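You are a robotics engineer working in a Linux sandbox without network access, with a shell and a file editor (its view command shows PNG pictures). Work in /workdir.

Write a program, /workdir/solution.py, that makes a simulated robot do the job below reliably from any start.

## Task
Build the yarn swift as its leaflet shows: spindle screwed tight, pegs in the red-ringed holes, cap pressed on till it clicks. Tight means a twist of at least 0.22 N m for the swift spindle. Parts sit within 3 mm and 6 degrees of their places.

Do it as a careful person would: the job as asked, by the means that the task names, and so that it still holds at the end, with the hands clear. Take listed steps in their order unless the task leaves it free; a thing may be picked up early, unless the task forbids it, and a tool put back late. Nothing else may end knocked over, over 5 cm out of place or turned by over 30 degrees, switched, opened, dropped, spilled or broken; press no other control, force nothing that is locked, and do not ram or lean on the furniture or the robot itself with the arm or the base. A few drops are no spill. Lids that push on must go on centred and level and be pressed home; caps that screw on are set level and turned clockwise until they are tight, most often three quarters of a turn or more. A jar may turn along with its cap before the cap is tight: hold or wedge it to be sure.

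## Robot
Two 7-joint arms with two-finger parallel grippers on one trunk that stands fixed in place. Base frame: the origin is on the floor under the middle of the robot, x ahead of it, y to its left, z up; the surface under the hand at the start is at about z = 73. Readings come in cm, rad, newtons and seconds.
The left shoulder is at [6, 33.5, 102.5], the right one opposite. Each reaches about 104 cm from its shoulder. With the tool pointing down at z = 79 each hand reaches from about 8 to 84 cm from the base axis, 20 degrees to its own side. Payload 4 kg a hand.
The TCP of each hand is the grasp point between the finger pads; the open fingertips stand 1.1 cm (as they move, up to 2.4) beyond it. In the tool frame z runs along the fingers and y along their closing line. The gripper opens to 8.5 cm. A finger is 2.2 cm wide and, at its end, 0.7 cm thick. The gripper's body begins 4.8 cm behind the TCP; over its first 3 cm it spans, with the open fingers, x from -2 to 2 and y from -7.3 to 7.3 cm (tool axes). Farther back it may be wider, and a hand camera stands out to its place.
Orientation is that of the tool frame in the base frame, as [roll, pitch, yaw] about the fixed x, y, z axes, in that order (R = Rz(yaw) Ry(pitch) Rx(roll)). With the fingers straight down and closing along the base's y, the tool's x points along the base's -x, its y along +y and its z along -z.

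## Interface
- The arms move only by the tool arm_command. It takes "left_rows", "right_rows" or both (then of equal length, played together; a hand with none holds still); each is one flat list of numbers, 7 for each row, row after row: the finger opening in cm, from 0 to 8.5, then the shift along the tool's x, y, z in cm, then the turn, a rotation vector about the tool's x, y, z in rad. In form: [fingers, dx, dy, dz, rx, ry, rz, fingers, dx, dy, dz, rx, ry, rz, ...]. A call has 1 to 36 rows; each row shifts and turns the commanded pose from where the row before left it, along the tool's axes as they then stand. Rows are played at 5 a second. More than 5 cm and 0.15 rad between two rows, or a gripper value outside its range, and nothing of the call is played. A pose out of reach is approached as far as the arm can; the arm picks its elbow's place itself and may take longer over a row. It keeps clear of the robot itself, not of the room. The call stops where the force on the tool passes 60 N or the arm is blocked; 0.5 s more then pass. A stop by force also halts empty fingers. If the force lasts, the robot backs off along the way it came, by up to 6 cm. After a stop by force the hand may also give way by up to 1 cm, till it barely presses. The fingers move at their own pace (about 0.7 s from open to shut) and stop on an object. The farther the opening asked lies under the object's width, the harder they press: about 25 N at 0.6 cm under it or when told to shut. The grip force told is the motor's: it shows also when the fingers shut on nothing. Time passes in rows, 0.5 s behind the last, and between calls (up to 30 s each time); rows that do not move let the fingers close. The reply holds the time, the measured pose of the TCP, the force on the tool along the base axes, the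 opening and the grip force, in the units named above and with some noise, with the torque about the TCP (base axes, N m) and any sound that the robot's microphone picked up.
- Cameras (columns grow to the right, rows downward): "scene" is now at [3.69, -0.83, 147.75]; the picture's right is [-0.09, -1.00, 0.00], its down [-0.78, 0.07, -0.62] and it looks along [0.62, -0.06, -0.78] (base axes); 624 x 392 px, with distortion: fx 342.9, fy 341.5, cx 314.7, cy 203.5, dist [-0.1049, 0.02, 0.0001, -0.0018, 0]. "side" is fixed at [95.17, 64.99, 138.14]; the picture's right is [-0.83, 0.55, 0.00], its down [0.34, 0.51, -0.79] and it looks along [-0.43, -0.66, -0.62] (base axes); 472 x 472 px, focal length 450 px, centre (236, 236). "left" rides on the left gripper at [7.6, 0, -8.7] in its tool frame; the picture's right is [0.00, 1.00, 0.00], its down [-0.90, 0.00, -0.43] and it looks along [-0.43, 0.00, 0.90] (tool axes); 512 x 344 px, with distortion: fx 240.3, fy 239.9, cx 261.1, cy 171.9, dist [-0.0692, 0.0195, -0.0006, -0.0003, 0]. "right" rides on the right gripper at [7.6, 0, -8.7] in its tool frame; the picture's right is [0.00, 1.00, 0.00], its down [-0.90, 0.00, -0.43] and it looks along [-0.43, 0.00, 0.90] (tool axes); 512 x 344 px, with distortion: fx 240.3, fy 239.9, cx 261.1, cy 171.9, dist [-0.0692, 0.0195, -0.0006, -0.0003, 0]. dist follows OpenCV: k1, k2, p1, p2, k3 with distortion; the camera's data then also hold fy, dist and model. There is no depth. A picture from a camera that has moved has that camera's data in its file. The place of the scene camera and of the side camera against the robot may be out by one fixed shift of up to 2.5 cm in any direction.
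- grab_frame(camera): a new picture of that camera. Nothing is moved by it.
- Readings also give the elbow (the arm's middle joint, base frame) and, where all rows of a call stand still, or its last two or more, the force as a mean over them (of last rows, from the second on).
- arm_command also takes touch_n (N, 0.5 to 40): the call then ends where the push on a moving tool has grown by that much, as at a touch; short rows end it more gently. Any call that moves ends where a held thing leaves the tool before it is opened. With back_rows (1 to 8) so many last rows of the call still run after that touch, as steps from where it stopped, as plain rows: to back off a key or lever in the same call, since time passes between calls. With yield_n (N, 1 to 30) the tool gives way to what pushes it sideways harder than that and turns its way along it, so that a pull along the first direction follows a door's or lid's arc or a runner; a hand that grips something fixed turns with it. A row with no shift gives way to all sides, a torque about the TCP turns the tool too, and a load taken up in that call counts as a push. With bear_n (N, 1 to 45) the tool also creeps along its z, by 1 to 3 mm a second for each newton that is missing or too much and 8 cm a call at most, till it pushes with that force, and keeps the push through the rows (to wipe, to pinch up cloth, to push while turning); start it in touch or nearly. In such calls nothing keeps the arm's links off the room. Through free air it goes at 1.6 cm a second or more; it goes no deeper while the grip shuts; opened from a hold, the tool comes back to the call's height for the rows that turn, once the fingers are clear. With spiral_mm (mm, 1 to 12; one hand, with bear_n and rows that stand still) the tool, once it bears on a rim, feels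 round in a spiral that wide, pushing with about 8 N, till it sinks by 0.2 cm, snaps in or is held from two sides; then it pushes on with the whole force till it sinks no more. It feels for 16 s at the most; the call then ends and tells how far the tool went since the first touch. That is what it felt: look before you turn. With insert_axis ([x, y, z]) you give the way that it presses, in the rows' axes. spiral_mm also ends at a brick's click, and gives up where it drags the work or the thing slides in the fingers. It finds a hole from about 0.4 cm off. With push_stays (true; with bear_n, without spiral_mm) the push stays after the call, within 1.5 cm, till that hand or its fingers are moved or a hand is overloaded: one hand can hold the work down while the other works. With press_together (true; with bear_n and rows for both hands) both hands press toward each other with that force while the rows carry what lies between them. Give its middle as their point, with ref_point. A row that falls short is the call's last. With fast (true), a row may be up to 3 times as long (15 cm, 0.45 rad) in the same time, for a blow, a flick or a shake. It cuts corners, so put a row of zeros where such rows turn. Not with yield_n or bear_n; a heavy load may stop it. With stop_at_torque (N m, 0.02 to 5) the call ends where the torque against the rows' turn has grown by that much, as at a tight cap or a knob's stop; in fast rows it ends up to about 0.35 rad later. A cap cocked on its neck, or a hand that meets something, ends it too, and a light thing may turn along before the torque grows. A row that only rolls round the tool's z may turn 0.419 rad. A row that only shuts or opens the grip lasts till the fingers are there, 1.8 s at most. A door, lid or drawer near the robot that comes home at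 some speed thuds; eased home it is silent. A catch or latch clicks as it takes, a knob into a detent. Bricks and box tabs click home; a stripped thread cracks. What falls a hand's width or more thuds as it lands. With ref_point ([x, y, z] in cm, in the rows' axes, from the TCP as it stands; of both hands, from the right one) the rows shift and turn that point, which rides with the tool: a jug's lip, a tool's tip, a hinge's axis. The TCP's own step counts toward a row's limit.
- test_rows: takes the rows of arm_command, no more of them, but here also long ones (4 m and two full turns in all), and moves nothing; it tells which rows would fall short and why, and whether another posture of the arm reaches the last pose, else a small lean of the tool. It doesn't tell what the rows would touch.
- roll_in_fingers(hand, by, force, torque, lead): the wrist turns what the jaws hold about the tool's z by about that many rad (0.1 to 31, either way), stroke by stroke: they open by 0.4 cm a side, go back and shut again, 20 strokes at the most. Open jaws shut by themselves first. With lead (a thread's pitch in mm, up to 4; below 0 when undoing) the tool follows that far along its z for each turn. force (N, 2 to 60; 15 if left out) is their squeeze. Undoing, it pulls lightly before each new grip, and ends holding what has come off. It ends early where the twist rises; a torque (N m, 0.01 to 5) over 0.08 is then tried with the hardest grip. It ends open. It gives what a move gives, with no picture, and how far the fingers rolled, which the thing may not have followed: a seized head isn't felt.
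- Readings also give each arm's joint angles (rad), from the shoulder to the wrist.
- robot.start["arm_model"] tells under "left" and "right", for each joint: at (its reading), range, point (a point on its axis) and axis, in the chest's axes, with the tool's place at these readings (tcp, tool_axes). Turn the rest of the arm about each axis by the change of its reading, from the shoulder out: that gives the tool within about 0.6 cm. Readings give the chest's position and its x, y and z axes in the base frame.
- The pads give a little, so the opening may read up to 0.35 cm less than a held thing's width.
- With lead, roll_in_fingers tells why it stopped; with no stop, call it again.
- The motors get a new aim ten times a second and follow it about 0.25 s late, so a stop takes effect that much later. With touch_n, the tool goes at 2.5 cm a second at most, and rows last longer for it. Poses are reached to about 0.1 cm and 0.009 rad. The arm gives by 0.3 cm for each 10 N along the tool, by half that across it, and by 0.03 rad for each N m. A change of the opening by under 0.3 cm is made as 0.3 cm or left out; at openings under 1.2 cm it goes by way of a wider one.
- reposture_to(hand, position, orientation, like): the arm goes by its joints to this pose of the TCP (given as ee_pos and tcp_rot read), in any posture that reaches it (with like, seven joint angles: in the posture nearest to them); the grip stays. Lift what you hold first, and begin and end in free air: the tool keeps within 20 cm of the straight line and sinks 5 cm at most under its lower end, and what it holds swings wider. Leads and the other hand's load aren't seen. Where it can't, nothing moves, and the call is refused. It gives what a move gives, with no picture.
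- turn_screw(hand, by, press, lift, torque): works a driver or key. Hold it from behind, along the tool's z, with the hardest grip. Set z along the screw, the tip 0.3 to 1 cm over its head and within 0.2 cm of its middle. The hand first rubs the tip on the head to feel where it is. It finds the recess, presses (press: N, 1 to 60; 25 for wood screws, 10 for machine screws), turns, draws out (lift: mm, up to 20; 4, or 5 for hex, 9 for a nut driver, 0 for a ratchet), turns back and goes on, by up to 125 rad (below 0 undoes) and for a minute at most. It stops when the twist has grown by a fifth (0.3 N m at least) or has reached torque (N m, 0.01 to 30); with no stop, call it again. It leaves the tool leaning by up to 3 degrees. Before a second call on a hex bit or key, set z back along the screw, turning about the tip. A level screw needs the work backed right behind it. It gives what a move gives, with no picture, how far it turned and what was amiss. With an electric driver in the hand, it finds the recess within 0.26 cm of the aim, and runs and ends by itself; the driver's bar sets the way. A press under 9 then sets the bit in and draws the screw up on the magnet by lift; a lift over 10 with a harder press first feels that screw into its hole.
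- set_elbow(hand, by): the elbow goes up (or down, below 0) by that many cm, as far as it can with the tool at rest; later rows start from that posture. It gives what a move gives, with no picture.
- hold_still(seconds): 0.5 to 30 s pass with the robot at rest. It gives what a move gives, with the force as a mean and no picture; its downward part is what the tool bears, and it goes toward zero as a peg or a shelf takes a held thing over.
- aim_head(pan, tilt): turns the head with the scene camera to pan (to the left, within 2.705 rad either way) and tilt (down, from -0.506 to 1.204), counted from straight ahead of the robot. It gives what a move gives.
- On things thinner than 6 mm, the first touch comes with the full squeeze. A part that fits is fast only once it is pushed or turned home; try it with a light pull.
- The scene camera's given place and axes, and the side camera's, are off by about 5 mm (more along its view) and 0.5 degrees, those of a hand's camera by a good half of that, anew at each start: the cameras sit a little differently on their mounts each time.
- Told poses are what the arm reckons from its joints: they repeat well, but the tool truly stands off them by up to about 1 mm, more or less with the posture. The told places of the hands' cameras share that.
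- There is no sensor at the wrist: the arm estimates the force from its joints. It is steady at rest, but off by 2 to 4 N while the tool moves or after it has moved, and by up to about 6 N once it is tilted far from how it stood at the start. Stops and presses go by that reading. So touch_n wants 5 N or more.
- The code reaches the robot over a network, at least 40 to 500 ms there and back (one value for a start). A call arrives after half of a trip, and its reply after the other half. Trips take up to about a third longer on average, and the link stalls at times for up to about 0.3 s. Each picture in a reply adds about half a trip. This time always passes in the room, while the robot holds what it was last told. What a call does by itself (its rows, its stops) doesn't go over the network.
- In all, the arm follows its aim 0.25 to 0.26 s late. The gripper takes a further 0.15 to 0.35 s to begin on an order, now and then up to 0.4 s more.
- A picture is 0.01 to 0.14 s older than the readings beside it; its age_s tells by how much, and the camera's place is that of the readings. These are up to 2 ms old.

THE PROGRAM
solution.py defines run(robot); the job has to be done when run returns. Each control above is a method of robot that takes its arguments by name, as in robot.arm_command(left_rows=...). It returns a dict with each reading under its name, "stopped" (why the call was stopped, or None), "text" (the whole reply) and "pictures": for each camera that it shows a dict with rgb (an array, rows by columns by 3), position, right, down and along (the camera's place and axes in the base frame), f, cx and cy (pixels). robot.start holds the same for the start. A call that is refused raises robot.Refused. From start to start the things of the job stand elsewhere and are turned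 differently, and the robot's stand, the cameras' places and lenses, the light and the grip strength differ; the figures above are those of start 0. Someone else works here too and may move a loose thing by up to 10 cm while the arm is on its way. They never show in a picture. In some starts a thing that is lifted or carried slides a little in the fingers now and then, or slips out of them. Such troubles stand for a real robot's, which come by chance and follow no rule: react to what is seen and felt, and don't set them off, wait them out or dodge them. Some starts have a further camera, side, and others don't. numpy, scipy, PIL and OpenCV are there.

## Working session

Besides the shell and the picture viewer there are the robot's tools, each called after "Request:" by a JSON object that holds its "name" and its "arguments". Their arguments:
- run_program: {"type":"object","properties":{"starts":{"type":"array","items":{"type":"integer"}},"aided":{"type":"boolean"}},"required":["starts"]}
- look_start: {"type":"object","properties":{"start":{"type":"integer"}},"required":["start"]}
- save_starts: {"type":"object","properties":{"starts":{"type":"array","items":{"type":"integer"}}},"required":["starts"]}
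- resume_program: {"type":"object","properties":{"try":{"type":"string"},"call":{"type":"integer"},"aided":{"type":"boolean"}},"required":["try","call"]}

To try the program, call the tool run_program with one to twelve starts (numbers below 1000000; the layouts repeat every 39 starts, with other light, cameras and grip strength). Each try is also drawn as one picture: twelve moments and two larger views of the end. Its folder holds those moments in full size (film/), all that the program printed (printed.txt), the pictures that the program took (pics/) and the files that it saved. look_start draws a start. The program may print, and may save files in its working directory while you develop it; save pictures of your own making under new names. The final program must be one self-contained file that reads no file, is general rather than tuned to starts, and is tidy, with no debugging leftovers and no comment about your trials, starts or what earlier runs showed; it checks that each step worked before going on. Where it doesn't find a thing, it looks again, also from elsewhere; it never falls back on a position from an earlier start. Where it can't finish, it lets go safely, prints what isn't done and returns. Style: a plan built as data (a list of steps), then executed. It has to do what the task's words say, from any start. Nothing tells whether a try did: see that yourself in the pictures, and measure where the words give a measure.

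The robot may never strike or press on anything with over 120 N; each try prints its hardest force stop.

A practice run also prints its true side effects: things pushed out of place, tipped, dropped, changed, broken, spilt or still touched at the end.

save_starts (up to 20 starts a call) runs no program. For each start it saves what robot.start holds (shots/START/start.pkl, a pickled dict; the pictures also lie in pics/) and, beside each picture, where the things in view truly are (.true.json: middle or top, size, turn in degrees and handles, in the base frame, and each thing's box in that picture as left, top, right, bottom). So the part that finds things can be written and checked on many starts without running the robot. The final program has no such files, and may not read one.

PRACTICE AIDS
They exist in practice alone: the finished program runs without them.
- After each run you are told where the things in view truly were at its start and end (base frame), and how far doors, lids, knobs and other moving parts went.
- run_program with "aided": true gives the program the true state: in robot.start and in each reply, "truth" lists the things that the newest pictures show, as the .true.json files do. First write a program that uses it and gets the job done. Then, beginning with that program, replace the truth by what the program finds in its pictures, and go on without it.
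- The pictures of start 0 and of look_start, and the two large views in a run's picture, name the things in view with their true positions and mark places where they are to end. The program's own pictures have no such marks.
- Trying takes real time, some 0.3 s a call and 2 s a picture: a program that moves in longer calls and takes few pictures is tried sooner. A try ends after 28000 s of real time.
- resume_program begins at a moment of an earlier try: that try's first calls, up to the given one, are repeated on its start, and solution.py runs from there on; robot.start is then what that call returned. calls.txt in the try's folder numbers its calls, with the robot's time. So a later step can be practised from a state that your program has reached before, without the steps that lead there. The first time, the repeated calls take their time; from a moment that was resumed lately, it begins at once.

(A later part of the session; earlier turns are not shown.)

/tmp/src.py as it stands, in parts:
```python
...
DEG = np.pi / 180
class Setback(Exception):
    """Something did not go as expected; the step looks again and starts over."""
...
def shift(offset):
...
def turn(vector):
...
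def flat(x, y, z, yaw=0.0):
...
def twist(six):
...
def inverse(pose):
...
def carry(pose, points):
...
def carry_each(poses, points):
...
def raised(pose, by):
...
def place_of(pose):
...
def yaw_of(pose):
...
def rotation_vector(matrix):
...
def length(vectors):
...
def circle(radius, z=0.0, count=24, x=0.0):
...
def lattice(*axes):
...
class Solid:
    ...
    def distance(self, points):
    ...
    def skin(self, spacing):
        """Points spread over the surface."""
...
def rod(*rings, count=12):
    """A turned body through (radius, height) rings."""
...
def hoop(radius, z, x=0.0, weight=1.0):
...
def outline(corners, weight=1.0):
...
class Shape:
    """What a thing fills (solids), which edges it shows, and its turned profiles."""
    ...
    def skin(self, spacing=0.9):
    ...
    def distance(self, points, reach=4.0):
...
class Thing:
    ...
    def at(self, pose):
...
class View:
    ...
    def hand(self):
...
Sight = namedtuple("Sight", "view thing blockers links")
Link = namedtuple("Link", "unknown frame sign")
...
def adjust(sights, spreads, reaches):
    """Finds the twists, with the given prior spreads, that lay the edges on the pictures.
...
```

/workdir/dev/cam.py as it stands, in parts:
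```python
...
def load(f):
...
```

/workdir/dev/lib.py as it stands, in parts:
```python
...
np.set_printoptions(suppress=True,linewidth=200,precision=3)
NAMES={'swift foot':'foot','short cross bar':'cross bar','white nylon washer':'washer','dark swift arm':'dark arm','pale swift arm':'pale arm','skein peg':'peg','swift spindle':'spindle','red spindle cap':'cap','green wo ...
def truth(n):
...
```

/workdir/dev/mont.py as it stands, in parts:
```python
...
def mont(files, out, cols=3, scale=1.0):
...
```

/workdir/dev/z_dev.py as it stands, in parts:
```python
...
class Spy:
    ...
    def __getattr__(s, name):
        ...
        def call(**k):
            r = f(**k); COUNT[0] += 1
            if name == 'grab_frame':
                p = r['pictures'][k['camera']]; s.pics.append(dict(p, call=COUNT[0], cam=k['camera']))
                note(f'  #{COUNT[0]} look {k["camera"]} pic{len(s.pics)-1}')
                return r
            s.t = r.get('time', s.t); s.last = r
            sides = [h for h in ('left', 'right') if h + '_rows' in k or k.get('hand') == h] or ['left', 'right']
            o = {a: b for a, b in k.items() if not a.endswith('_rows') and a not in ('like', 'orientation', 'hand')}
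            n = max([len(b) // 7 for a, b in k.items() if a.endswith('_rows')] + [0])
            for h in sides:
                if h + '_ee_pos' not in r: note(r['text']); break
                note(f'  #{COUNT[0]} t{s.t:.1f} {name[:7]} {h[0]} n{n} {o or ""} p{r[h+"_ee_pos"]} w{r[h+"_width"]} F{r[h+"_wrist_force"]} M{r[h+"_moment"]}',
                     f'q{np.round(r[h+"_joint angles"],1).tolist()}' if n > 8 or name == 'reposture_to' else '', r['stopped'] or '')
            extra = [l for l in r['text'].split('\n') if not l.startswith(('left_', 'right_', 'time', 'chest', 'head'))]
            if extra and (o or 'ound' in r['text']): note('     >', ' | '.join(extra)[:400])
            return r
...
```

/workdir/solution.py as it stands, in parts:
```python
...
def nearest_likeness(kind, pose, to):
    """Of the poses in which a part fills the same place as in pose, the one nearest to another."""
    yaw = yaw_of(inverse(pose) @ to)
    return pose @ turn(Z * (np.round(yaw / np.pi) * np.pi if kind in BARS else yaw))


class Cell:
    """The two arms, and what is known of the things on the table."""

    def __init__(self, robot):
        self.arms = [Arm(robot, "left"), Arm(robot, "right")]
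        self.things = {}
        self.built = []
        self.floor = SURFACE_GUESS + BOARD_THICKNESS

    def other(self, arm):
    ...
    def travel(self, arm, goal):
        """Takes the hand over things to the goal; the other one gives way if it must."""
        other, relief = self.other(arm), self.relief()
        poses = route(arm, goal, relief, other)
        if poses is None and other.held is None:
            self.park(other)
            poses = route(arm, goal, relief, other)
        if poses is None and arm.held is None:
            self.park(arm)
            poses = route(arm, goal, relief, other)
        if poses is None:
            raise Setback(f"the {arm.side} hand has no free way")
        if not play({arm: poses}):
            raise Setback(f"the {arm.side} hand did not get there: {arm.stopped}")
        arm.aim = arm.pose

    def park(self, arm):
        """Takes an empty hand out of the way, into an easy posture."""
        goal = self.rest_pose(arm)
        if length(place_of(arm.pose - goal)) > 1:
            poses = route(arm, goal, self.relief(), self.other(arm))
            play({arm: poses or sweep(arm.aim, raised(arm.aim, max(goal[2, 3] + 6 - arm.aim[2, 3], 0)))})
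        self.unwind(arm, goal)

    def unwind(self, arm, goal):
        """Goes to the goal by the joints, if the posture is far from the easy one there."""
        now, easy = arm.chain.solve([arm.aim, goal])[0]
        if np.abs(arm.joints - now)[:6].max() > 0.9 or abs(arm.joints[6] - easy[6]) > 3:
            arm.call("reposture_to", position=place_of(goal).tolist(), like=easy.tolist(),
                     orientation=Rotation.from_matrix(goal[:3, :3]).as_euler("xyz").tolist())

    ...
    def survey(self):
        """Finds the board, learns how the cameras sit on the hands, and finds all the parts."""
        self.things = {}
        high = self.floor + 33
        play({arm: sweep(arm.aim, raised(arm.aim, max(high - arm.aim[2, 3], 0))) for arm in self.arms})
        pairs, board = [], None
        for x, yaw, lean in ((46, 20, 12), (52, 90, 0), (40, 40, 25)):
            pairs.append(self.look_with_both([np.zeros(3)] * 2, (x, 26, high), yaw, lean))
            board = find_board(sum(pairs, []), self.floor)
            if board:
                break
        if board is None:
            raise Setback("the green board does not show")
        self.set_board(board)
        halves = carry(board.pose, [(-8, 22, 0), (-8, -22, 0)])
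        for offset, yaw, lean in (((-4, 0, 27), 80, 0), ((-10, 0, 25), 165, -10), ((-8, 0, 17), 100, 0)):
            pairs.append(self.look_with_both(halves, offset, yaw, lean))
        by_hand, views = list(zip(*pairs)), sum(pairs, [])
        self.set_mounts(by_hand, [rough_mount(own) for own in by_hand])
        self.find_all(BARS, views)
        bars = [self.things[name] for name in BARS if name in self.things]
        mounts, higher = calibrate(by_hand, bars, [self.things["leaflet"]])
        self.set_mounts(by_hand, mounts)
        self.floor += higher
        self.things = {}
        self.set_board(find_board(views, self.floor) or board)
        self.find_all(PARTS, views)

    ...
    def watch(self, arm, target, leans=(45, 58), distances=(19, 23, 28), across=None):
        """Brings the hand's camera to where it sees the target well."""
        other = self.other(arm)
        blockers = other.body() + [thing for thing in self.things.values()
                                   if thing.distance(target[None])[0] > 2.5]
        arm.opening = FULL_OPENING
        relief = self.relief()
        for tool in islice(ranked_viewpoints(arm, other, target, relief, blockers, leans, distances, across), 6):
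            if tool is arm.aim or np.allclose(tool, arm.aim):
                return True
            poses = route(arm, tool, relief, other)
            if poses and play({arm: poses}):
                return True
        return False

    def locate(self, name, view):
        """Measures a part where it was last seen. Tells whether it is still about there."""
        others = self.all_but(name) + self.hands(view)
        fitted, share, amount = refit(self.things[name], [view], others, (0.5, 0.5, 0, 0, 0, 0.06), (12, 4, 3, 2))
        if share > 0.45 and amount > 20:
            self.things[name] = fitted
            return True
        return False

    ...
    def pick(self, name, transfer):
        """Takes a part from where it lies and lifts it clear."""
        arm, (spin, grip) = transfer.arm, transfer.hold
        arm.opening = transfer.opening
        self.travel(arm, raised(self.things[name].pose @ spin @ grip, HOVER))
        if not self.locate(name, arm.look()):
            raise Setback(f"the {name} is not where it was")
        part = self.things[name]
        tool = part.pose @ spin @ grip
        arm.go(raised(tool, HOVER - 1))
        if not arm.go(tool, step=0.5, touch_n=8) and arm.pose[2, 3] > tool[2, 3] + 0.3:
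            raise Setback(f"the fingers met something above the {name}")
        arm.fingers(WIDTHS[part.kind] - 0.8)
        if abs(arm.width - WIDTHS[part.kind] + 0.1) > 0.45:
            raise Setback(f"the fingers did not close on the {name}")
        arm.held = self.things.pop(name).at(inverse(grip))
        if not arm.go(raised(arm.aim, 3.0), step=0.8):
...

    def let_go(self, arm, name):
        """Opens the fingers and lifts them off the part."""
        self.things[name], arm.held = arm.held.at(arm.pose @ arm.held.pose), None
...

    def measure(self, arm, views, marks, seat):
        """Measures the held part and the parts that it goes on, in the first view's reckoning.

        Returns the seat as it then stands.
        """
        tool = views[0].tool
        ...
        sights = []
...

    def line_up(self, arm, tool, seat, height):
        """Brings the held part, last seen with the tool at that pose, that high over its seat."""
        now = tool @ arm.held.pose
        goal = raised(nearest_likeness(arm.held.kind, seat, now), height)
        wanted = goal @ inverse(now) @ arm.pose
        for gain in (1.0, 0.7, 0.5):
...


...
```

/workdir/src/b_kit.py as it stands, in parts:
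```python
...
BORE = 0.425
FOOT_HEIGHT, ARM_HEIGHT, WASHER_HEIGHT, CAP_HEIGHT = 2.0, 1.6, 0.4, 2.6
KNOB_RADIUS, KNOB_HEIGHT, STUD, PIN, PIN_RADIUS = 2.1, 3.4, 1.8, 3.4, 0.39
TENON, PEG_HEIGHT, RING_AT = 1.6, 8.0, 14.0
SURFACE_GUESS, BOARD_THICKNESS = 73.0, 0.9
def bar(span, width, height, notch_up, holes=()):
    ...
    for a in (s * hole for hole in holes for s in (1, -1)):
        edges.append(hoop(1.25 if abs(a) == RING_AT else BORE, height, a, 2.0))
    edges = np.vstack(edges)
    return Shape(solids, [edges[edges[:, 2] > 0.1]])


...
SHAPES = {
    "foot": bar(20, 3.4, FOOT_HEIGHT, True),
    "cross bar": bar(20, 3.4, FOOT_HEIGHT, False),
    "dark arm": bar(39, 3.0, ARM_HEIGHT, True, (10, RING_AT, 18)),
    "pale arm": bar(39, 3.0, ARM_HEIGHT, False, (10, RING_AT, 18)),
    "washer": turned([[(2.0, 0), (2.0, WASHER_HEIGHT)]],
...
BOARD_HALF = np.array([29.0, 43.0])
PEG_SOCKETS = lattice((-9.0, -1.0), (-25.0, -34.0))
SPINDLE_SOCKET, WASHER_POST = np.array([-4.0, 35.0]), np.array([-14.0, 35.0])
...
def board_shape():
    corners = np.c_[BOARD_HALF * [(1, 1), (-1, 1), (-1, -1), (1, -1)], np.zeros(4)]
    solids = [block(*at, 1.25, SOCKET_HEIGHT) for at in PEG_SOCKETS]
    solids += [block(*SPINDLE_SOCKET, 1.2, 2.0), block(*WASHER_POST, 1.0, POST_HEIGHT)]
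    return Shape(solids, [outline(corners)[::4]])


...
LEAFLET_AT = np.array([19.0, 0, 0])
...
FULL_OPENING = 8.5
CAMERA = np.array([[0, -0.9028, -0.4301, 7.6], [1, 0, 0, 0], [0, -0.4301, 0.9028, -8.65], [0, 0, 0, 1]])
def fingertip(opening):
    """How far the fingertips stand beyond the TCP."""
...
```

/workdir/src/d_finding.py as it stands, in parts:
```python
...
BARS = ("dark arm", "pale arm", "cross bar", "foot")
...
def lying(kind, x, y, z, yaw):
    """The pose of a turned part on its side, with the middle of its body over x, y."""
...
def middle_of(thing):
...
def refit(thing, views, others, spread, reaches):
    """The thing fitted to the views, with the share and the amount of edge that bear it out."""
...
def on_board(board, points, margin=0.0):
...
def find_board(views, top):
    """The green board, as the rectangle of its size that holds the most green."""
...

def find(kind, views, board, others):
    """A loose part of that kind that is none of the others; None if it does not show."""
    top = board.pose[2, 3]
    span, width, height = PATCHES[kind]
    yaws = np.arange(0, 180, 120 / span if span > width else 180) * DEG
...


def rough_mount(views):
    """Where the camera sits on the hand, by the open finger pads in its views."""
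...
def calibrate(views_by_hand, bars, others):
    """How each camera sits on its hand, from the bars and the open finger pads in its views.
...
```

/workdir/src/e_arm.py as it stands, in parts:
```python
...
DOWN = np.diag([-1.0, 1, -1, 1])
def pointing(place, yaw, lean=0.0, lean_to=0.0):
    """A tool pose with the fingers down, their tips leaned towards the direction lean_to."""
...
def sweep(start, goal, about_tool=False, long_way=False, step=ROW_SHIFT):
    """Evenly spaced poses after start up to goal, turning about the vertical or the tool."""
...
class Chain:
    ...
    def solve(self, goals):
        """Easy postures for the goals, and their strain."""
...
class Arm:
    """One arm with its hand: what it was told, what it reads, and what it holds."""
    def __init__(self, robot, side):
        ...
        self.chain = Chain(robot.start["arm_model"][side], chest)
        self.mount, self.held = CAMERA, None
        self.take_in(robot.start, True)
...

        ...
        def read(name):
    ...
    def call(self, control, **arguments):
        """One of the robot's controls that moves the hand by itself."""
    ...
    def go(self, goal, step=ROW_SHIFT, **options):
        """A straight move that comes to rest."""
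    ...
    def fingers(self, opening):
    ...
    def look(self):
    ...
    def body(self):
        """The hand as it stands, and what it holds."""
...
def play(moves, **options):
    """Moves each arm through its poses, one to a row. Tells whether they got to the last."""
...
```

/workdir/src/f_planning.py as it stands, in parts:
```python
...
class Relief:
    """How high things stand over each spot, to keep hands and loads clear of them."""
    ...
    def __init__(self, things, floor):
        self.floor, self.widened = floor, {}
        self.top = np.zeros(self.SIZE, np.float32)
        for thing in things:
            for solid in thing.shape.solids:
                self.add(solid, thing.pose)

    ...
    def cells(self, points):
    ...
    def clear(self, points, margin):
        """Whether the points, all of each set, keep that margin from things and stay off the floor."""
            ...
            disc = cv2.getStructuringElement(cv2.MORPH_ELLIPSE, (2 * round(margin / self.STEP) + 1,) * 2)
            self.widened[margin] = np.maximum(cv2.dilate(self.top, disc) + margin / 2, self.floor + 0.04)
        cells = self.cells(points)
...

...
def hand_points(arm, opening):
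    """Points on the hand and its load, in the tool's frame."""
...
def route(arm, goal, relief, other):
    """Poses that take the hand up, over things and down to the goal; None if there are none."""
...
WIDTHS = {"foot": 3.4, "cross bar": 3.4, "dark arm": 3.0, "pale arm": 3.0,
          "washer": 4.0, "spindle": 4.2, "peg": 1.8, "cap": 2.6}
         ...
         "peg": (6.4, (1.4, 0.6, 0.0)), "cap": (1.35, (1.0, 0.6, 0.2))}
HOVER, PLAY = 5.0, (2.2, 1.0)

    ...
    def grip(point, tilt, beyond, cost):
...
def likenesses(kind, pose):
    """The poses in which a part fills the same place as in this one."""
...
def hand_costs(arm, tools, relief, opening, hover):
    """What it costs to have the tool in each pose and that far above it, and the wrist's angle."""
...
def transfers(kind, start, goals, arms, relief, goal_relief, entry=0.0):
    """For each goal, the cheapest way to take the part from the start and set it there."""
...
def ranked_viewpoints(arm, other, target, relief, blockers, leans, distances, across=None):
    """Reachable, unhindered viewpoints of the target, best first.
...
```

```bash
cd /workdir; cat > src/g_cell.py <<'E'


# ---------------------------------------------------------------- the swift

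# Where a part goes (its pose on a carrier), from what height it begins to enter, how far
# above its seat it is let go, and by which fitted parts its seat is measured.
Joint = namedtuple("Joint", "carrier pose entry drop marks")
BASE = ("foot", "cross bar", "spindle", "washer")
PEGS = ("peg 1", "peg 2", "peg 3", "peg 4")
ROTOR = ("dark arm", "pale arm", *PEGS, "cap")
KNOB_TOP = FOOT_HEIGHT + KNOB_HEIGHT
PIN_LEFT = PIN - WASHER_HEIGHT
JOINTS = {
    "cross bar": Joint("foot", flat(0, 0, 0, 90 * DEG), FOOT_HEIGHT / 2, 0, BASE[:1]),
    "spindle": Joint("foot", flat(0, 0, FOOT_HEIGHT), STUD, 0.8, BASE[:2]),
    "washer": Joint("foot", flat(0, 0, KNOB_TOP), PIN, 0.6, BASE[:3]),
    "dark arm": Joint("foot", flat(0, 0, KNOB_TOP + WASHER_HEIGHT, 45 * DEG), PIN_LEFT, 0, BASE),
    "pale arm": Joint("dark arm", flat(0, 0, 0, 90 * DEG), PIN_LEFT - ARM_HEIGHT / 2, 0, ("dark arm", "spindle")),
    "peg 1": Joint("dark arm", flat(RING_AT, 0, ARM_HEIGHT), TENON, 0, ("dark arm",)),
    "peg 2": Joint("dark arm", flat(-RING_AT, 0, ARM_HEIGHT), TENON, 0, ("dark arm",)),
    "peg 3": Joint("dark arm", flat(0, RING_AT, ARM_HEIGHT), TENON, 0, ("pale arm",)),
    "peg 4": Joint("dark arm", flat(0, -RING_AT, ARM_HEIGHT), TENON, 0, ("pale arm",)),
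    "cap": Joint("dark arm", flat(0, 0, ARM_HEIGHT), PIN_LEFT - ARM_HEIGHT, 0, ("pale arm", "dark arm", "spindle")),
}
PARTS = BASE + ROTOR


def kind_of(name):
    return "peg" if name in PEGS else name


def part_at(name, pose):
    return Thing(kind_of(name), SHAPES[kind_of(name)], pose)


def on_site(name):
    """A part's pose in the finished swift, against the foot."""
    return on_site(JOINTS[name].carrier) @ JOINTS[name].pose if name in JOINTS else np.eye(4)


def nearest_likeness(kind, pose, to):
    """Of the poses in which a part fills the same place as in pose, the one nearest to another."""
    yaw = yaw_of(inverse(pose) @ to)
    return pose @ turn(Z * (np.round(yaw / np.pi) * np.pi if kind in BARS else yaw))


def room_left(sites, name, points):
    """By how much a thing's points keep out of the way of the bars that are fitted before it."""
    room = np.full(len(sites), np.inf)
    for bar_name in BARS:
        if name not in PARTS or PARTS.index(bar_name) < PARTS.index(name):
            local = np.abs(carry_each(inverse(sites @ on_site(bar_name)), points)[..., :2])
            gap = length(np.maximum(local - SHAPES[bar_name].high[:2], 0)).min(-1)
            needed = 2.0 if bar_name in BASE else 1.0 if name in BARS else 3.0
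            room = np.minimum(room, gap - needed)
    return room


def footprint(thing):
    points = carry(thing.pose, thing.shape.skin(1.6))
    return points[np.unique(np.round(points[:, :2] / 1.2), axis=0, return_index=True)[1]]


def site_costs(sites, things):
    """How ill each pose of the foot suits: for what lies in the way there, and for the reach."""
    costs = np.zeros(len(sites))
    for name, thing in things.items():
        if name not in ("board", "foot"):
            room = room_left(sites, name, footprint(thing))
            in_the_way = np.inf if name in PEGS or name not in PARTS else 6.0
            costs += np.where(room < 0, in_the_way, np.maximum(1 - room / 3, 0) ** 2)
    rings = carry_each(sites, np.array([place_of(on_site(peg)) for peg in PEGS]))
    costs += (np.maximum(rings[..., 0].max(1) - 70, 0) / 6) ** 2 + (sites[:, 1, 3] / 14) ** 2
    costs += (np.maximum(44 - sites[:, 0, 3], 0) / 6) ** 2
    ends = carry_each(sites, circle(10.0, count=4))
    return np.where(on_board(things["board"], ends, 1.0).all(1), costs, np.inf)


def board_poses(board, step, yaws):
    spots = lattice(np.arange(-26, 9, step), np.arange(-40, 41, step))
    return (board.pose @ np.array([flat(x, y, 0) for x, y in spots])[:, None]
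            @ np.array([turn(Z * yaw * DEG) for yaw in yaws])).reshape(-1, 4, 4)


# ---------------------------------------------------------------- the work place

# Where both hands look from: offset from the middle of their half of the board, yaw and lean.
STATIONS = (((-4, 0, 27), 80, 0), ((-10, 0, 25), 165, -10), ((-8, 0, 17), 100, 0))
FAR_STATIONS = (((-12, 20, 28), 170, 0), ((-12, 18, 28), 20, 10), ((-22, 0, 28), 110, 0))


class Cell:
    """The two arms, and what is known of the things on the table."""

    def __init__(self, robot):
        self.arms = [Arm(robot, "left"), Arm(robot, "right")]
        self.things = {}
        self.built = []
        self.floor = SURFACE_GUESS + BOARD_THICKNESS

    def other(self, arm):
        return self.arms[arm is self.arms[0]]

    def free_arms(self):
        return [arm for arm in self.arms if arm.held is None]

    def all_but(self, *names):
        return [thing for name, thing in self.things.items() if name not in names]

    def relief(self, *without):
        return Relief(self.all_but(*without), self.floor - BOARD_THICKNESS)

    def hands(self, view):
        """What of the arms can hide things in this view."""
        return view.hand() + [thing for arm in self.arms for thing in arm.body()
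                              if arm.mount is not view.mount or thing.kind not in ("fingers", "palm")]

    def seat(self, name):
        """Where a part belongs, as the swift now stands or is going to."""
        carrier = JOINTS[name].carrier
        return (self.things[carrier].pose if carrier in self.built else self.seat(carrier)) @ JOINTS[name].pose

    def move_built(self, name, motion):
        """Books a level motion of a fitted part: its group follows, and the other keeps to the axis."""
        group, hub = BASE if name in BASE else ROTOR, place_of(self.things["foot"].pose)
        along = shift((carry(motion, hub) - hub) * [1, 1, 0])
        turned_along = along @ shift(hub) @ turn(Z * yaw_of(motion)) @ shift(-hub)
        for part in self.built:
            thing = self.things[part]
            self.things[part] = thing.at((turned_along if part in group else along) @ thing.pose)

    # ------------------------------------------------------------ moving

    def rest_pose(self, arm):
        return pointing((43, arm.sign * 46, self.floor + 26), arm.sign * 120 * DEG)

    def travel(self, arm, goal):
        """Takes the hand over things to the goal; the other one gives way if it must."""
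        other, relief = self.other(arm), self.relief()
        poses = route(arm, goal, relief, other)
        for giving_way in (other, arm):
            if poses is None and giving_way.held is None:
                self.park(giving_way)
                poses = route(arm, goal, relief, other)
        if poses is None:
            raise Setback(f"the {arm.side} hand has no free way")
        if not fly({arm: poses}):
            raise Setback(f"the {arm.side} hand did not get there ({arm.stopped or 'out of reach'})")

    def park(self, arm):
        """Takes an empty hand out of the way, into an easy posture."""
        goal = self.rest_pose(arm)
        if length(place_of(arm.pose - goal)) > 1:
            poses = route(arm, goal, self.relief(), self.other(arm))
            fly({arm: poses or sweep(arm.aim, raised(arm.aim, max(goal[2, 3] + 6 - arm.aim[2, 3], 0)))})
        self.unwind(arm, goal)

    def unwind(self, arm, goal):
        """Goes to the goal by the joints, if the posture is far from the easy one there."""
        now, easy = arm.chain.solve([arm.aim, goal])[0]
        if np.abs(arm.joints - now)[:6].max() > 1.1 or abs(arm.joints[6] - easy[6]) > 3:
            arm.call("reposture_to", position=place_of(goal).tolist(), like=easy.tolist(),
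                     orientation=Rotation.from_matrix(goal[:3, :3]).as_euler("xyz").tolist())

    # ------------------------------------------------------------ looking

    def look_from(self, centres, offset, yaw, lean):
        """One view from each free hand, in mirrored poses beside the two centres."""
        relief, moves = self.relief(), {}
        for arm, centre in zip(self.arms, centres):
            if arm.held is None:
                goal = pointing(centre + np.multiply(offset, (1, arm.sign, 1)), arm.sign * yaw * DEG,
                                lean * DEG, arm.sign * yaw * DEG)
                arm.opening = FULL_OPENING
                if arm.pose[2, 3] > self.floor + 22:
                    self.unwind(arm, goal)
                moves[arm] = route(arm, goal, relief, self.other(arm)) or [arm.aim]
        fly(moves)
        return [arm.look() for arm in moves]

    def halves(self):
        return carry(self.things["board"].pose, [(-8, 22, 0), (-8, -22, 0)])

    def survey(self):
        """Finds the board, learns how the cameras sit on the hands, and finds all the parts."""
        self.things = {}
        high = self.floor + 33
        fly({arm: sweep(arm.aim, raised(arm.aim, max(high - arm.aim[2, 3], 0))) for arm in self.arms})
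        pairs, board = [], None
        for x, yaw, lean in ((46, 20, 12), (52, 90, 0), (40, 40, 25)):
            pairs.append(self.look_from(np.zeros((2, 3)), (x, 26, high), yaw, lean))
            board = find_board(sum(pairs, []), self.floor)
            if board:
                break
        if board is None:
            raise Setback("the green board does not show")
        self.set_board(board)
        pairs += [self.look_from(self.halves(), *station) for station in STATIONS]
        by_hand, views = list(zip(*pairs)), sum(pairs, [])
        self.set_mounts(by_hand, [rough_mount(own) for own in by_hand])
        self.find_loose(BARS, views)
        bars = [self.things[name] for name in BARS if name in self.things]
        mounts, higher = calibrate(by_hand, bars, [self.things["leaflet"]])
        self.set_mounts(by_hand, mounts)
        self.floor += higher
        self.things = {}
        self.set_board(find_board(views, self.floor) or board)
        self.find_loose(BARS + PEGS + ("washer", "spindle", "cap"), views)

    def set_mounts(self, views_by_hand, mounts):
        for arm, views, mount in zip(self.arms, views_by_hand, mounts):
            arm.mount = mount
            for view in views:
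                view.mount = mount

    def set_board(self, board):
        self.things["board"] = board
        self.things["leaflet"] = part_at("leaflet", board.pose @ shift(LEAFLET_AT))

    def find_loose(self, names, views):
        for name in names:
            found = find(kind_of(name), views, self.things["board"], self.all_but("board", name))
            if found:
                self.things[name] = found

    def locate(self, name, views):
        """Measures a part where it was last seen. Tells whether it is still about there."""
        thing = self.things[name]
        others = self.all_but(name) + self.hands(views[-1])[1:]
        fitted, share, amount = refit(thing, views, others, (0.5, 0.5, 0, 0, 0, 0.06), (12, 4, 3, 2))
        if share < 0.45 or amount < 20:
            return False
        if name in self.built:
            self.move_built(name, fitted.pose @ inverse(thing.pose))
        else:
            self.things[name] = fitted
        return True

    def find_again(self, name, views):
        """Measures a part, or seeks it all over the views. Tells whether it was found."""
        if name in self.things and self.locate(name, views):
            return True
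        board, kind = self.things["board"], kind_of(name)
        if name in self.built:
            last = self.things[name].pose
            found = find(kind, views, board, self.all_but("board", *self.built), last[2, 3] - self.floor)
            if found:
                self.move_built(name, nearest_likeness(kind, found.pose, last) @ inverse(last))
        else:
            found = find(kind, views, board, self.all_but("board", name))
            if found:
                self.things[name] = found
        return found is not None

    def search(self, names):
        """Looks for parts: near where they were, then over the board, then round it."""
        def lookouts():
            known = [self.things[name] for name in names if name in self.things]
            for target in (place_of(thing.pose) for thing in known[:2]):
                for arm in sorted(self.free_arms(), key=lambda arm: -arm.sign * target[1]):
                    if self.watch(arm, target, (10, 25, 40), (28, 34)):
                        yield [arm.look()]
                        break
            for arm in self.free_arms():
                self.park(arm)
            for station in STATIONS + FAR_STATIONS:
                yield self.look_from(self.halves(), *station)

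        missing, views = list(names), []
        for new in lookouts():
            views += new
            missing = [name for name in missing if not self.find_again(name, views)]
            if not missing:
                return
        raise Setback(f"the {missing[0]} does not show anywhere")

    def watch(self, arm, target, leans=(45, 58), distances=(19, 23, 28), across=None):
        """Brings the hand's camera to where it sees the target well."""
        other = self.other(arm)
        blockers = other.body() + [thing for thing in self.things.values()
                                   if thing.distance(target[None])[0] > 2.5]
        arm.opening = FULL_OPENING
        relief = self.relief()
        for tool in islice(ranked_viewpoints(arm, other, target, relief, blockers, leans, distances, across), 6):
            if np.allclose(tool, arm.aim) and arm.width > FULL_OPENING - 0.2:
                return True
            poses = route(arm, tool, relief, other)
            if poses and fly({arm: poses}):
                return True
        return False

    def measure(self, arm, views, name):
        """Measures the held part and the parts that it goes on, in the first view's reckoning.

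        Returns the part's seat as it then stands.
        """
        tool, seat, marks = views[0].tool, self.seat(name), JOINTS[name].marks
        held = arm.held.at(tool @ arm.held.pose)
        spreads = [(0.3, 0.04, 0.3, 0.008, 0.05, 0.008), (0.3, 0.3, 0.06, 0.002, 0.002, 0.03)]
        frames = [tool @ shift(Z * 1.5), seat]
        sights = []
        for view in views:
            links = []
            if view is not views[0]:
                links.append(Link(len(spreads), shift(place_of(seat)), -1))
                spreads.append((0.1, 0.1, 0.1, 0.003, 0.003, 0.003))
            blockers = self.hands(view)
            hands = [thing for thing in blockers if thing.kind in ("fingers", "palm")]
            sights.append(Sight(view, held, hands + self.all_but(), [Link(0, frames[0], 1)] + links))
            sights += [Sight(view, self.things[mark], blockers + self.all_but(mark), [Link(1, frames[1], 1)] + links)
                       for mark in marks]
        values, scores = adjust(sights, spreads, (12, 4, 3, 2, 2))
        is_held = np.array([sight.thing is held for sight in sights])
        for which, trouble in ((is_held, f"the {name} does not sit in the fingers as it should"),
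                               (~is_held, f"the {marks[0]} is not where it was")):
            amount, expected = scores[which].sum(0)
            if amount < 0.4 * expected:
                raise Setback(trouble)
        held_by, marks_by = (frame @ twist(value) @ inverse(frame) for frame, value in zip(frames, values))
        arm.held = held.at(inverse(tool) @ held_by @ held.pose)
        self.move_built(marks[0], marks_by)
        return marks_by @ seat

    # ------------------------------------------------------------ handling

    def pick(self, name, transfer):
        """Takes a part from where it lies and lifts it clear."""
        arm, (spin, grip) = transfer.arm, transfer.hold
        planned = self.things[name].pose
        arm.opening = transfer.opening
        self.travel(arm, raised(planned @ spin @ grip, HOVER))
        if not self.locate(name, [arm.look()]):
            raise Setback(f"the {name} is not where it was")
        part = self.things[name]
        tool = part.pose @ spin @ grip
        arm.go(raised(tool, HOVER - 1))
        if not arm.go(tool, step=0.5, touch_n=8) and arm.pose[2, 3] > tool[2, 3] + 0.3:
            raise Setback(f"the fingers met something above the {name}")
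        arm.fingers(WIDTHS[part.kind] - SQUEEZE)
        if abs(arm.width - WIDTHS[part.kind] + 0.1) > 0.45:
            raise Setback(f"the fingers did not close on the {name}")
        arm.held, arm.held_name = self.things.pop(name).at(inverse(grip)), name
        if not arm.go(raised(arm.aim, 3.0), step=0.8):
            raise Setback(f"the {name} did not come up ({arm.stopped})")

    def let_go(self, arm):
        """Opens the fingers and lifts them off the part."""
        part, arm.held = arm.held.at(arm.pose @ arm.held.pose), None
        self.things[arm.held_name] = part
        arm.fingers(WIDTHS[part.kind] + PLAY[1])
        arm.go(raised(arm.aim, HOVER), step=1.2)

    def set_down(self, arm, goal):
        """Carries the held part to a pose on the board and leaves it there."""
        tool = goal @ inverse(arm.held.pose)
        self.travel(arm, raised(tool, 1.5))
        if not arm.go(raised(tool, -0.15), step=0.2, touch_n=6) and arm.pose[2, 3] > tool[2, 3] + 0.5:
            raise Setback(f"the {arm.held_name} met something on its way down")
        self.let_go(arm)
        self.things[arm.held_name].pose = goal

    def line_up(self, arm, tool, seat, height):
        """Brings the held part, last seen with the tool at that pose, that high over its seat.

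        Returns how far it was off to the side.
        """
        now = tool @ arm.held.pose
        goal = raised(nearest_likeness(arm.held.kind, seat, now), height)
        wanted = goal @ inverse(now) @ arm.pose
        nose, misses = carry(arm.held.pose, Z * arm.held.shape.low[2]), []
        for gain in (1.0, 0.8, 0.6):
            off, miss = inverse(arm.pose) @ wanted, carry(wanted, nose) - carry(arm.pose, nose)
            misses.append(length(miss[:2]))
            if misses[-1] < 0.025 and abs(miss[2]) < 0.2 and length(rotation_vector(off)) < 0.01:
                break
            arm.go(arm.aim @ twist(gain * np.r_[place_of(off), rotation_vector(off)]), step=0.6)
        return misses[0]
E
cat > src/h_job.py <<'E'


# ---------------------------------------------------------------- the steps

TWIST, THREAD_PITCH = 0.3, 1.25
# What a hand sweeps as it rolls about its fingers, in the tool's frame.
ROLLING_HAND = Shape([rod((4.5, 2.4), (7.5, -4), (7.5, -8)), rod((10.3, -7.5), (10.3, -16)),
                      rod((4.7, -16), (4.7, -35))])


class Job(Cell):
    """The steps of the plan. Each one checks its outcome, and raises a Setback if it failed."""

    def holder_of(self, name):
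        return next((arm for arm in self.arms if arm.held and arm.held_name == name), None)

    def ways(self, name, start, goals, entry=0.0):
        relief = self.relief(name)
        return transfers(kind_of(name), start, goals, self.arms, relief, relief, entry)

    def free_poses(self, name, site):
        """Poses on the board in which a part is out of the way, at the nearest few spots."""
        part, board = self.things[name], self.things["board"]
        yaws = np.arange(0, 180 if name in BARS else 360, 30)
        rests = [np.eye(4)] if name in BARS or name == "washer" else [lying(part.kind, 0, 0, 0, 0)]
        rests += [np.eye(4)] if name == "cap" else []
        poses = np.vstack([board_poses(board, 4.0, yaws) @ rest for rest in rests])
        points = carry_each(poses, part.shape.skin(1.6))
        relief = Relief(self.all_but(name), self.floor - 1)
        fit = on_board(board, points, 1.0).all(1) & relief.clear(points * [1, 1, 0] + Z * (self.floor + 1.6), 3.0)
        poses, points = poses[fit], points[fit]
        poses = poses[[room_left(site[None], name, some)[0] > 1 for some in points]]
        middles = carry_each(poses, ((part.shape.low + part.shape.high) / 2)[None])[:, 0]
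        far = length(middles - middle_of(part)) + np.maximum(middles[:, 0] - 62, 0)
        return poses[np.argsort(far)[:48]]

    def set_aside(self, name, site):
        """Lays a part out of the way, so that it can be fitted from there with one grip."""
        seat = self.seat(name) if self.built else site @ on_site(name)
        goals = self.free_poses(name, site)
        there, onward = (self.ways(name, start, goals) for start in (self.things[name].pose, seat))
        costs = [first.cost + min(second.cost, 40) for first, second in zip(there, onward)]
        if not np.isfinite(min(costs, default=np.inf)):
            raise Setback(f"no hand can take the {name} as it lies")
        way = there[np.argmin(costs)]
        self.pick(name, way)
        self.set_down(way.arm, way.goal)

    def make_room(self, site):
        for name in PARTS[1:]:
            loose = name in self.things and name not in self.built
            if loose and room_left(site[None], name, footprint(self.things[name]))[0] < -0.7:
                self.set_aside(name, site)

    def set_out(self, name):
        """Puts the foot where there is room for the whole swift, unless it lies there already."""
        missing = [part for part in PARTS if part not in self.things]
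        if missing:
            self.search(missing)
        foot = self.things[name].pose
        sites = np.vstack([foot[None], board_poses(self.things["board"], 1.5, np.arange(0, 180, 15))])
        costs = site_costs(sites, self.things) + 1.5 * (np.arange(len(sites)) > 0)
        if costs.argmin() > 0:
            best = np.argsort(costs)[:6]
            self.make_room(sites[best[0]])
            costs[best] = site_costs(sites[best], self.things)
            ways = self.ways(name, foot, sites[best])
            way = ways[np.argmin(costs[best] + [0.3 * way.cost for way in ways])]
            if way.arm is None:
                raise Setback(f"no hand can take the {name} as it lies")
            self.pick(name, way)
            self.set_down(way.arm, way.goal)
            if not self.locate(name, [way.arm.look()]):
                raise Setback(f"the {name} is not where it was put")
        self.built = [name]

    def fetch(self, name):
        """Takes a part with a grip that can fit it, laying it down anew first if it must."""
        site, entry = self.things["foot"].pose, JOINTS[name].entry
        self.make_room(site)
        for _ in range(3):
            way = self.ways(name, self.things[name].pose, [self.seat(name)], entry)[0]
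            if way.cost < 12:
                break
            self.set_aside(name, site)
        if way.arm is None:
            raise Setback(f"no grip serves to fit the {name}")
        self.pick(name, way)
        way.arm.destination = inverse(self.seat(name)) @ way.goal
        return way.arm

    def bring_over(self, arm, name):
        """Holds a part just over its seat, lined up by both cameras. Returns the seat."""
        entry, helper = JOINTS[name].entry, self.other(arm)
        self.travel(arm, raised(self.seat(name) @ arm.destination @ inverse(arm.held.pose), entry + 1.4))
        mouth = place_of(self.seat(name)) + Z * (entry + arm.held.shape.low[2] + 0.4)
        watching = self.watch(helper, mouth, across=mouth - place_of(arm.pose @ arm.mount))
        for rounds in range(4):
            views = [arm.look()] + [helper.look()] * watching
            seat = self.measure(arm, views, name)
            if self.line_up(arm, views[0].tool, seat, entry + 0.35) < 0.12 and rounds:
                break
        return seat

    def fit(self, name):
        """Lowers a part into its seat and lets it go."""
        arm, joint = self.holder_of(name) or self.fetch(name), JOINTS[name]
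        seat = self.bring_over(arm, name)

        def height():
            return (arm.pose @ arm.held.pose)[2, 3] - seat[2, 3]

        arm.go(raised(arm.aim, joint.drop - height() - 0.2), step=0.15, touch_n=6)
        if height() > joint.drop + 0.3:
            raise Setback(f"the {name} did not go in")
        self.let_go(arm)
        self.things[name] = part_at(name, nearest_likeness(kind_of(name), self.seat(name), seat))
        self.built.append(name)

    def holds(self, arm, sweeping):
        """Grips on the ends of the base that keep clear of a rolling hand, with their costs."""
        tools = np.array([self.things[name].pose @ turn(Z * end) @ shift([8.3, 0, 0.25 + 1.1 * np.sin(tilt)])
                          @ turn(Y * tilt) @ DOWN @ turn(Z * roll) @ shift(-Z * fingertip(WIDTHS[name]))
                          for name in BASE[:2] for end in (0, np.pi) for roll in (0, np.pi)
                          for tilt in np.arange(25, 61, 5) * DEG])
        costs, _ = hand_costs(arm, tools, self.relief(*BASE[:2]), WIDTHS["foot"] + PLAY[1], HOVER)
        points = hand_points(arm, WIDTHS["foot"])
        gaps = np.array([sweeping.distance(carry(tool, points)).min() for tool in tools])
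        costs += np.where(gaps < 1.5, np.inf, 4 - gaps) - 0.15 * arm.sign * tools[:, 1, 3]
        return tools, costs

    def tighten(self, name):
        """Screws the spindle down with one hand while the other keeps the base from turning."""
        knob = raised(self.seat(name), 1.3 + fingertip(WIDTHS[name]))
        turning = np.array([pose @ DOWN for pose in likenesses(name, knob)])
        plans = []
        for arm in self.arms:
            costs, wrists = hand_costs(arm, turning, self.relief(name), WIDTHS[name] + PLAY[0], HOVER)
            costs += 0.3 * np.abs(wrists)
            holds, hold_costs = self.holds(self.other(arm), Thing("palm", ROLLING_HAND, turning[0]))
            plans.append((costs.min() + hold_costs.min(), arm, turning[costs.argmin()], holds[hold_costs.argmin()]))
        cost, arm, tool, hold = min(plans, key=lambda plan: plan[0])
        if not np.isfinite(cost):
            raise Setback("the hands cannot both get at the base")
        helper, foot = self.other(arm), self.things["foot"]
        tool, hold = inverse(foot.pose) @ tool, inverse(foot.pose) @ hold

        def close_in(hand, grip, opening):
            hand.opening = opening
            self.travel(hand, raised(self.things["foot"].pose @ grip, HOVER))
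            view = hand.look()
            if not (self.locate("foot", [view]) | self.locate("cross bar", [view])):
                raise Setback("the base is not where it was")
            goal = self.things["foot"].pose @ grip
            hand.go(raised(goal, HOVER - 1))
            if not hand.go(goal, step=0.5, touch_n=8) and hand.pose[2, 3] > goal[2, 3] + 0.3:
                raise Setback("the fingers met something above the base")

        close_in(helper, hold, WIDTHS["foot"] + PLAY[1])
        helper.fingers(WIDTHS["foot"] - SQUEEZE)
        close_in(arm, tool, WIDTHS[name] + PLAY[0])
        arm.call("roll_in_fingers", by=20.0, force=20, torque=TWIST, lead=THREAD_PITCH)
E
python3 - <<'E'
import re
s=open('/workdir/src/e_arm.py').read()
s=s.replace("self.mount, self.held = CAMERA, None","self.mount = CAMERA\n        self.held = self.held_name = self.destination = None")
s+='''

def fly(moves):
    """Plays a long move, after which the arms aim anew from where they have got to."""
    arrived = play(moves)
    for arm in moves:
        arm.aim = arm.pose
    return arrived
'''
open('/workdir/src/e_arm.py','w').write(s)
s=open('/workdir/src/f_planning.py').read()
s=s.replace("HOVER, PLAY = 5.0, (2.2, 1.0)","HOVER, PLAY, SQUEEZE = 5.0, (2.2, 1.0), 0.8")
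s=s.replace("""        self.floor, self.widened = floor, {}
        self.top = np.zeros(self.SIZE, np.float32)
        for thing in things:
""","""        self.widened = {}
        self.ground = np.full(self.SIZE, floor, np.float32)
        self.top = np.zeros(self.SIZE, np.float32)
        for thing in things:
            if thing.kind == "board":
                corners = self.cells(carry(thing.pose, BOARD_CORNERS * 1.01))
                cv2.fillConvexPoly(self.ground, corners[:, ::-1].astype(np.int32), float(thing.pose[2, 3]))
""")
s=s.replace("self.floor + 0.04)","self.ground + 0.04)")
open('/workdir/src/f_planning.py','w').write(s)
s=open('/workdir/src/b_kit.py').read()
s=s.replace("PEG_SOCKETS =","BOARD_CORNERS = np.c_[BOARD_HALF * [(1, 1), (-1, 1), (-1, -1), (1, -1)], np.zeros(4)]\nPEG_SOCKETS =",1)
s=s.replace("    corners = np.c_[BOARD_HALF * [(1, 1), (-1, 1), (-1, -1), (1, -1)], np.zeros(4)]\n","").replace("[outline(corners)[::4]]","[outline(BOARD_CORNERS)[::4]]")
s=s.replace("""        edges.append(hoop(1.25 if abs(a) == RING_AT else BORE, height, a, 2.0))
""","""        edges += [hoop(r, height, a, 2.0) for r in ((BORE, 1.25) if abs(a) == RING_AT else (BORE,))]
""")
open('/workdir/src/b_kit.py','w').write(s)
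s=open('/workdir/src/d_finding.py').read()
s=s.replace('''def find(kind, views, board, others):
    """A loose part of that kind that is none of the others; None if it does not show."""
    top = board.pose[2, 3]
''','''def find(kind, views, board, others, lift=0.0):
    """A part of that kind, that high over the board, that is none of the others; or None."""
    top = board.pose[2, 3] + lift
''')
open('/workdir/src/d_finding.py','w').write(s)
E
cat > dev/plan_test.py <<'E'
exec(open('/workdir/dev/lib.py').read())
class R: pass
def make(n):
    r=R(); r.start=pickle.load(open(f'/workdir/shots/{n}/start.pkl','rb'))
    j=Job(r); k=0
    for t in truth(n):
        if t.kind=='leaflet': continue
        if t.kind=='peg': k+=1; j.things[f'peg {k}']=t
        elif t.kind=='spindle':
            yaw=np.random.default_rng(n).uniform(0,6.28); j.things['spindle']=t.at(lying('spindle',*t.pose[:2,3],73.9,yaw))
        else: j.things[t.kind]=t
    j.set_board(j.things['board'])
    for a in j.arms:
        a.aim=a.pose=j.rest_pose(a); a.joints=a.chain.solve([a.aim])[0][0]
    return j
def pick(self,name,way):
    self.out+=f' {name[:2]}{name[-1] if name in PEGS else ""}:{way.arm.side[0]}{way.cost:.1f}'
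    way.arm.held,way.arm.held_name=self.things.pop(name).at(inverse(way.hold[1])),name
def set_down(self,arm,goal):
    self.things[arm.held_name]=arm.held.at(goal); arm.held=None; self.out+='*'
Job.pick=pick; Job.set_down=set_down; Job.locate=lambda *a:True; Arm.look=lambda s:None
if __name__=='__main__':
  for n in (map(int,sys.argv[1:]) if sys.argv[1:] else range(39)):
    j=make(n); j.out=''; t0=time.time()
    try:
        j.set_out('foot'); f=j.things['foot'].pose; l=inverse(j.things['board'].pose)@f
        j.out+=f' @{f[:2,3].round(0)}{l[:2,3].round(0)}{yaw_of(l)/DEG%180:.0f} c{site_costs(f[None],j.things)[0]:.1f}'
        for name in PARTS[1:]:
            a=j.fetch(name); j.things[name]=a.held.at(j.seat(name)); a.held=None; j.built.append(name)
    except Setback as e: j.out+=' !!'+str(e)
    print(n,j.out,f'{time.time()-t0:.0f}s',flush=True)
E
timeout 550 python3 dev/plan_test.py 0 1 18 29 30
```

```text
0  fo:r0.1* @[65.  0.][-10.   4.]90 c1.5 cr:l1.1 sp:l3.5 wa:l0.2 da:l0.1 pa:r0.2 pe1:r0.2 pe2:r0.0 pe3:r1.0 pe4:r0.0 ca:r0.0 14s
1  fo:l0.2* @[55. 14.][-10.  17.]0 c1.5 cr:l1.1 sp:r3.5 wa:l0.1 da:l0.3 pa:l0.1 pe1:l0.9 pe2:r0.0 pe3:r0.1 pe4:r0.2 ca:r0.0 14sTraceback (most recent call last):
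  File "/workdir/dev/plan_test.py", line 26, in <module>
    j.set_out('foot'); f=j.things['foot'].pose; l=inverse(j.things['board'].pose)@f
    ~~~~~~~~~^^^^^^^^
  File "src", line 1543, in set_out
  File "src", line 1531, in make_room
  File "src", line 1519, in set_aside
  File "src", line 1519, in <genexpr>
  File "src", line 1497, in ways
  File "src", line 1055, in transfers
ValueError: operands could not be broadcast together with shapes (10,1) (0,1) 
```

```bash
cd /workdir; cat > dev/top.py <<'E'
def topview(things,extra=(),k=4):
    im=np.full((75*k,120*k,3),230,np.uint8)
    def px(p): return np.c_[(60-p[:,1])*k,(105-p[:,0])*k].astype(np.int32)
    col={'board':(120,170,120),'leaflet':(255,255,255),'foot':(40,160,220),'cross bar':(30,90,200),'dark arm':(40,60,90),'pale arm':(170,220,240),'peg':(0,100,160),'cap':(0,0,255),'washer':(255,255,255),'spindle':(80,40,40)}
    for t in things:
        if t.kind=='board': cv2.fillConvexPoly(im,px(carry(t.pose,BOARD_CORNERS)),col['board'])
    for t in things:
        for s in t.shape.solids: cv2.fillConvexPoly(im,cv2.convexHull(px(carry(t.pose,s.corners))),col[t.kind] if t.kind!='board' else (90,90,90))
    for t in extra:
        for s in t.shape.solids: cv2.polylines(im,[cv2.convexHull(px(carry(t.pose,s.corners)))],True,(255,0,0),1)
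    return im
E
cat > /tmp/t.py <<'E'
__name__='x'
exec(open('/workdir/dev/plan_test.py').read()); exec(open('/workdir/dev/top.py').read())
ims=[]
for n in range(39):
    j=make(n); foot=j.things['foot'].pose
    sites = np.vstack([foot[None], board_poses(j.things["board"], 1.5, np.arange(0, 180, 15))])
    costs = site_costs(sites, j.things) + 1.5 * (np.arange(len(sites)) > 0)
    s=sites[costs.argmin()]
    print(n,round(costs.min(),1),costs.argmin()==0,end=' | ')
    im=topview(list(j.things.values()),[part_at(b,s@on_site(b)) for b in BARS],2); cv2.putText(im,f'{n} {costs.min():.1f}',(2,12),0,0.45,(0,0,0)); ims.append(im)
mont(ims,'/tmp/m.png',6)
E
python3 /tmp/t.py
```

```text
0 3.0 False | 1 3.0 False | 2 2.4 False | 3 2.0 False | 4 2.3 False | 5 2.9 False | 6 2.5 False | 7 1.6 False | 8 2.3 False | 9 3.3 False | 10 2.4 False | 11 4.6 False | 12 2.2 False | 13 5.3 False | 14 1.5 False | 15 3.4 False | 16 2.2 False | 17 2.5 False | 18 7.5 False | 19 1.7 False | 20 2.2 False | 21 2.6 False | 22 2.7 False | 23 2.4 False | 24 1.8 False | 25 2.4 False | 26 3.6 False | 27 2.0 False | 28 2.3 False | 29 7.2 False | 30 3.8 False | 31 2.9 False | 32 2.8 False | 33 2.7 False | 34 2.2 False | 35 2.1 False | 36 2.8 False | 37 2.6 False | 38 3.8 False | 
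```

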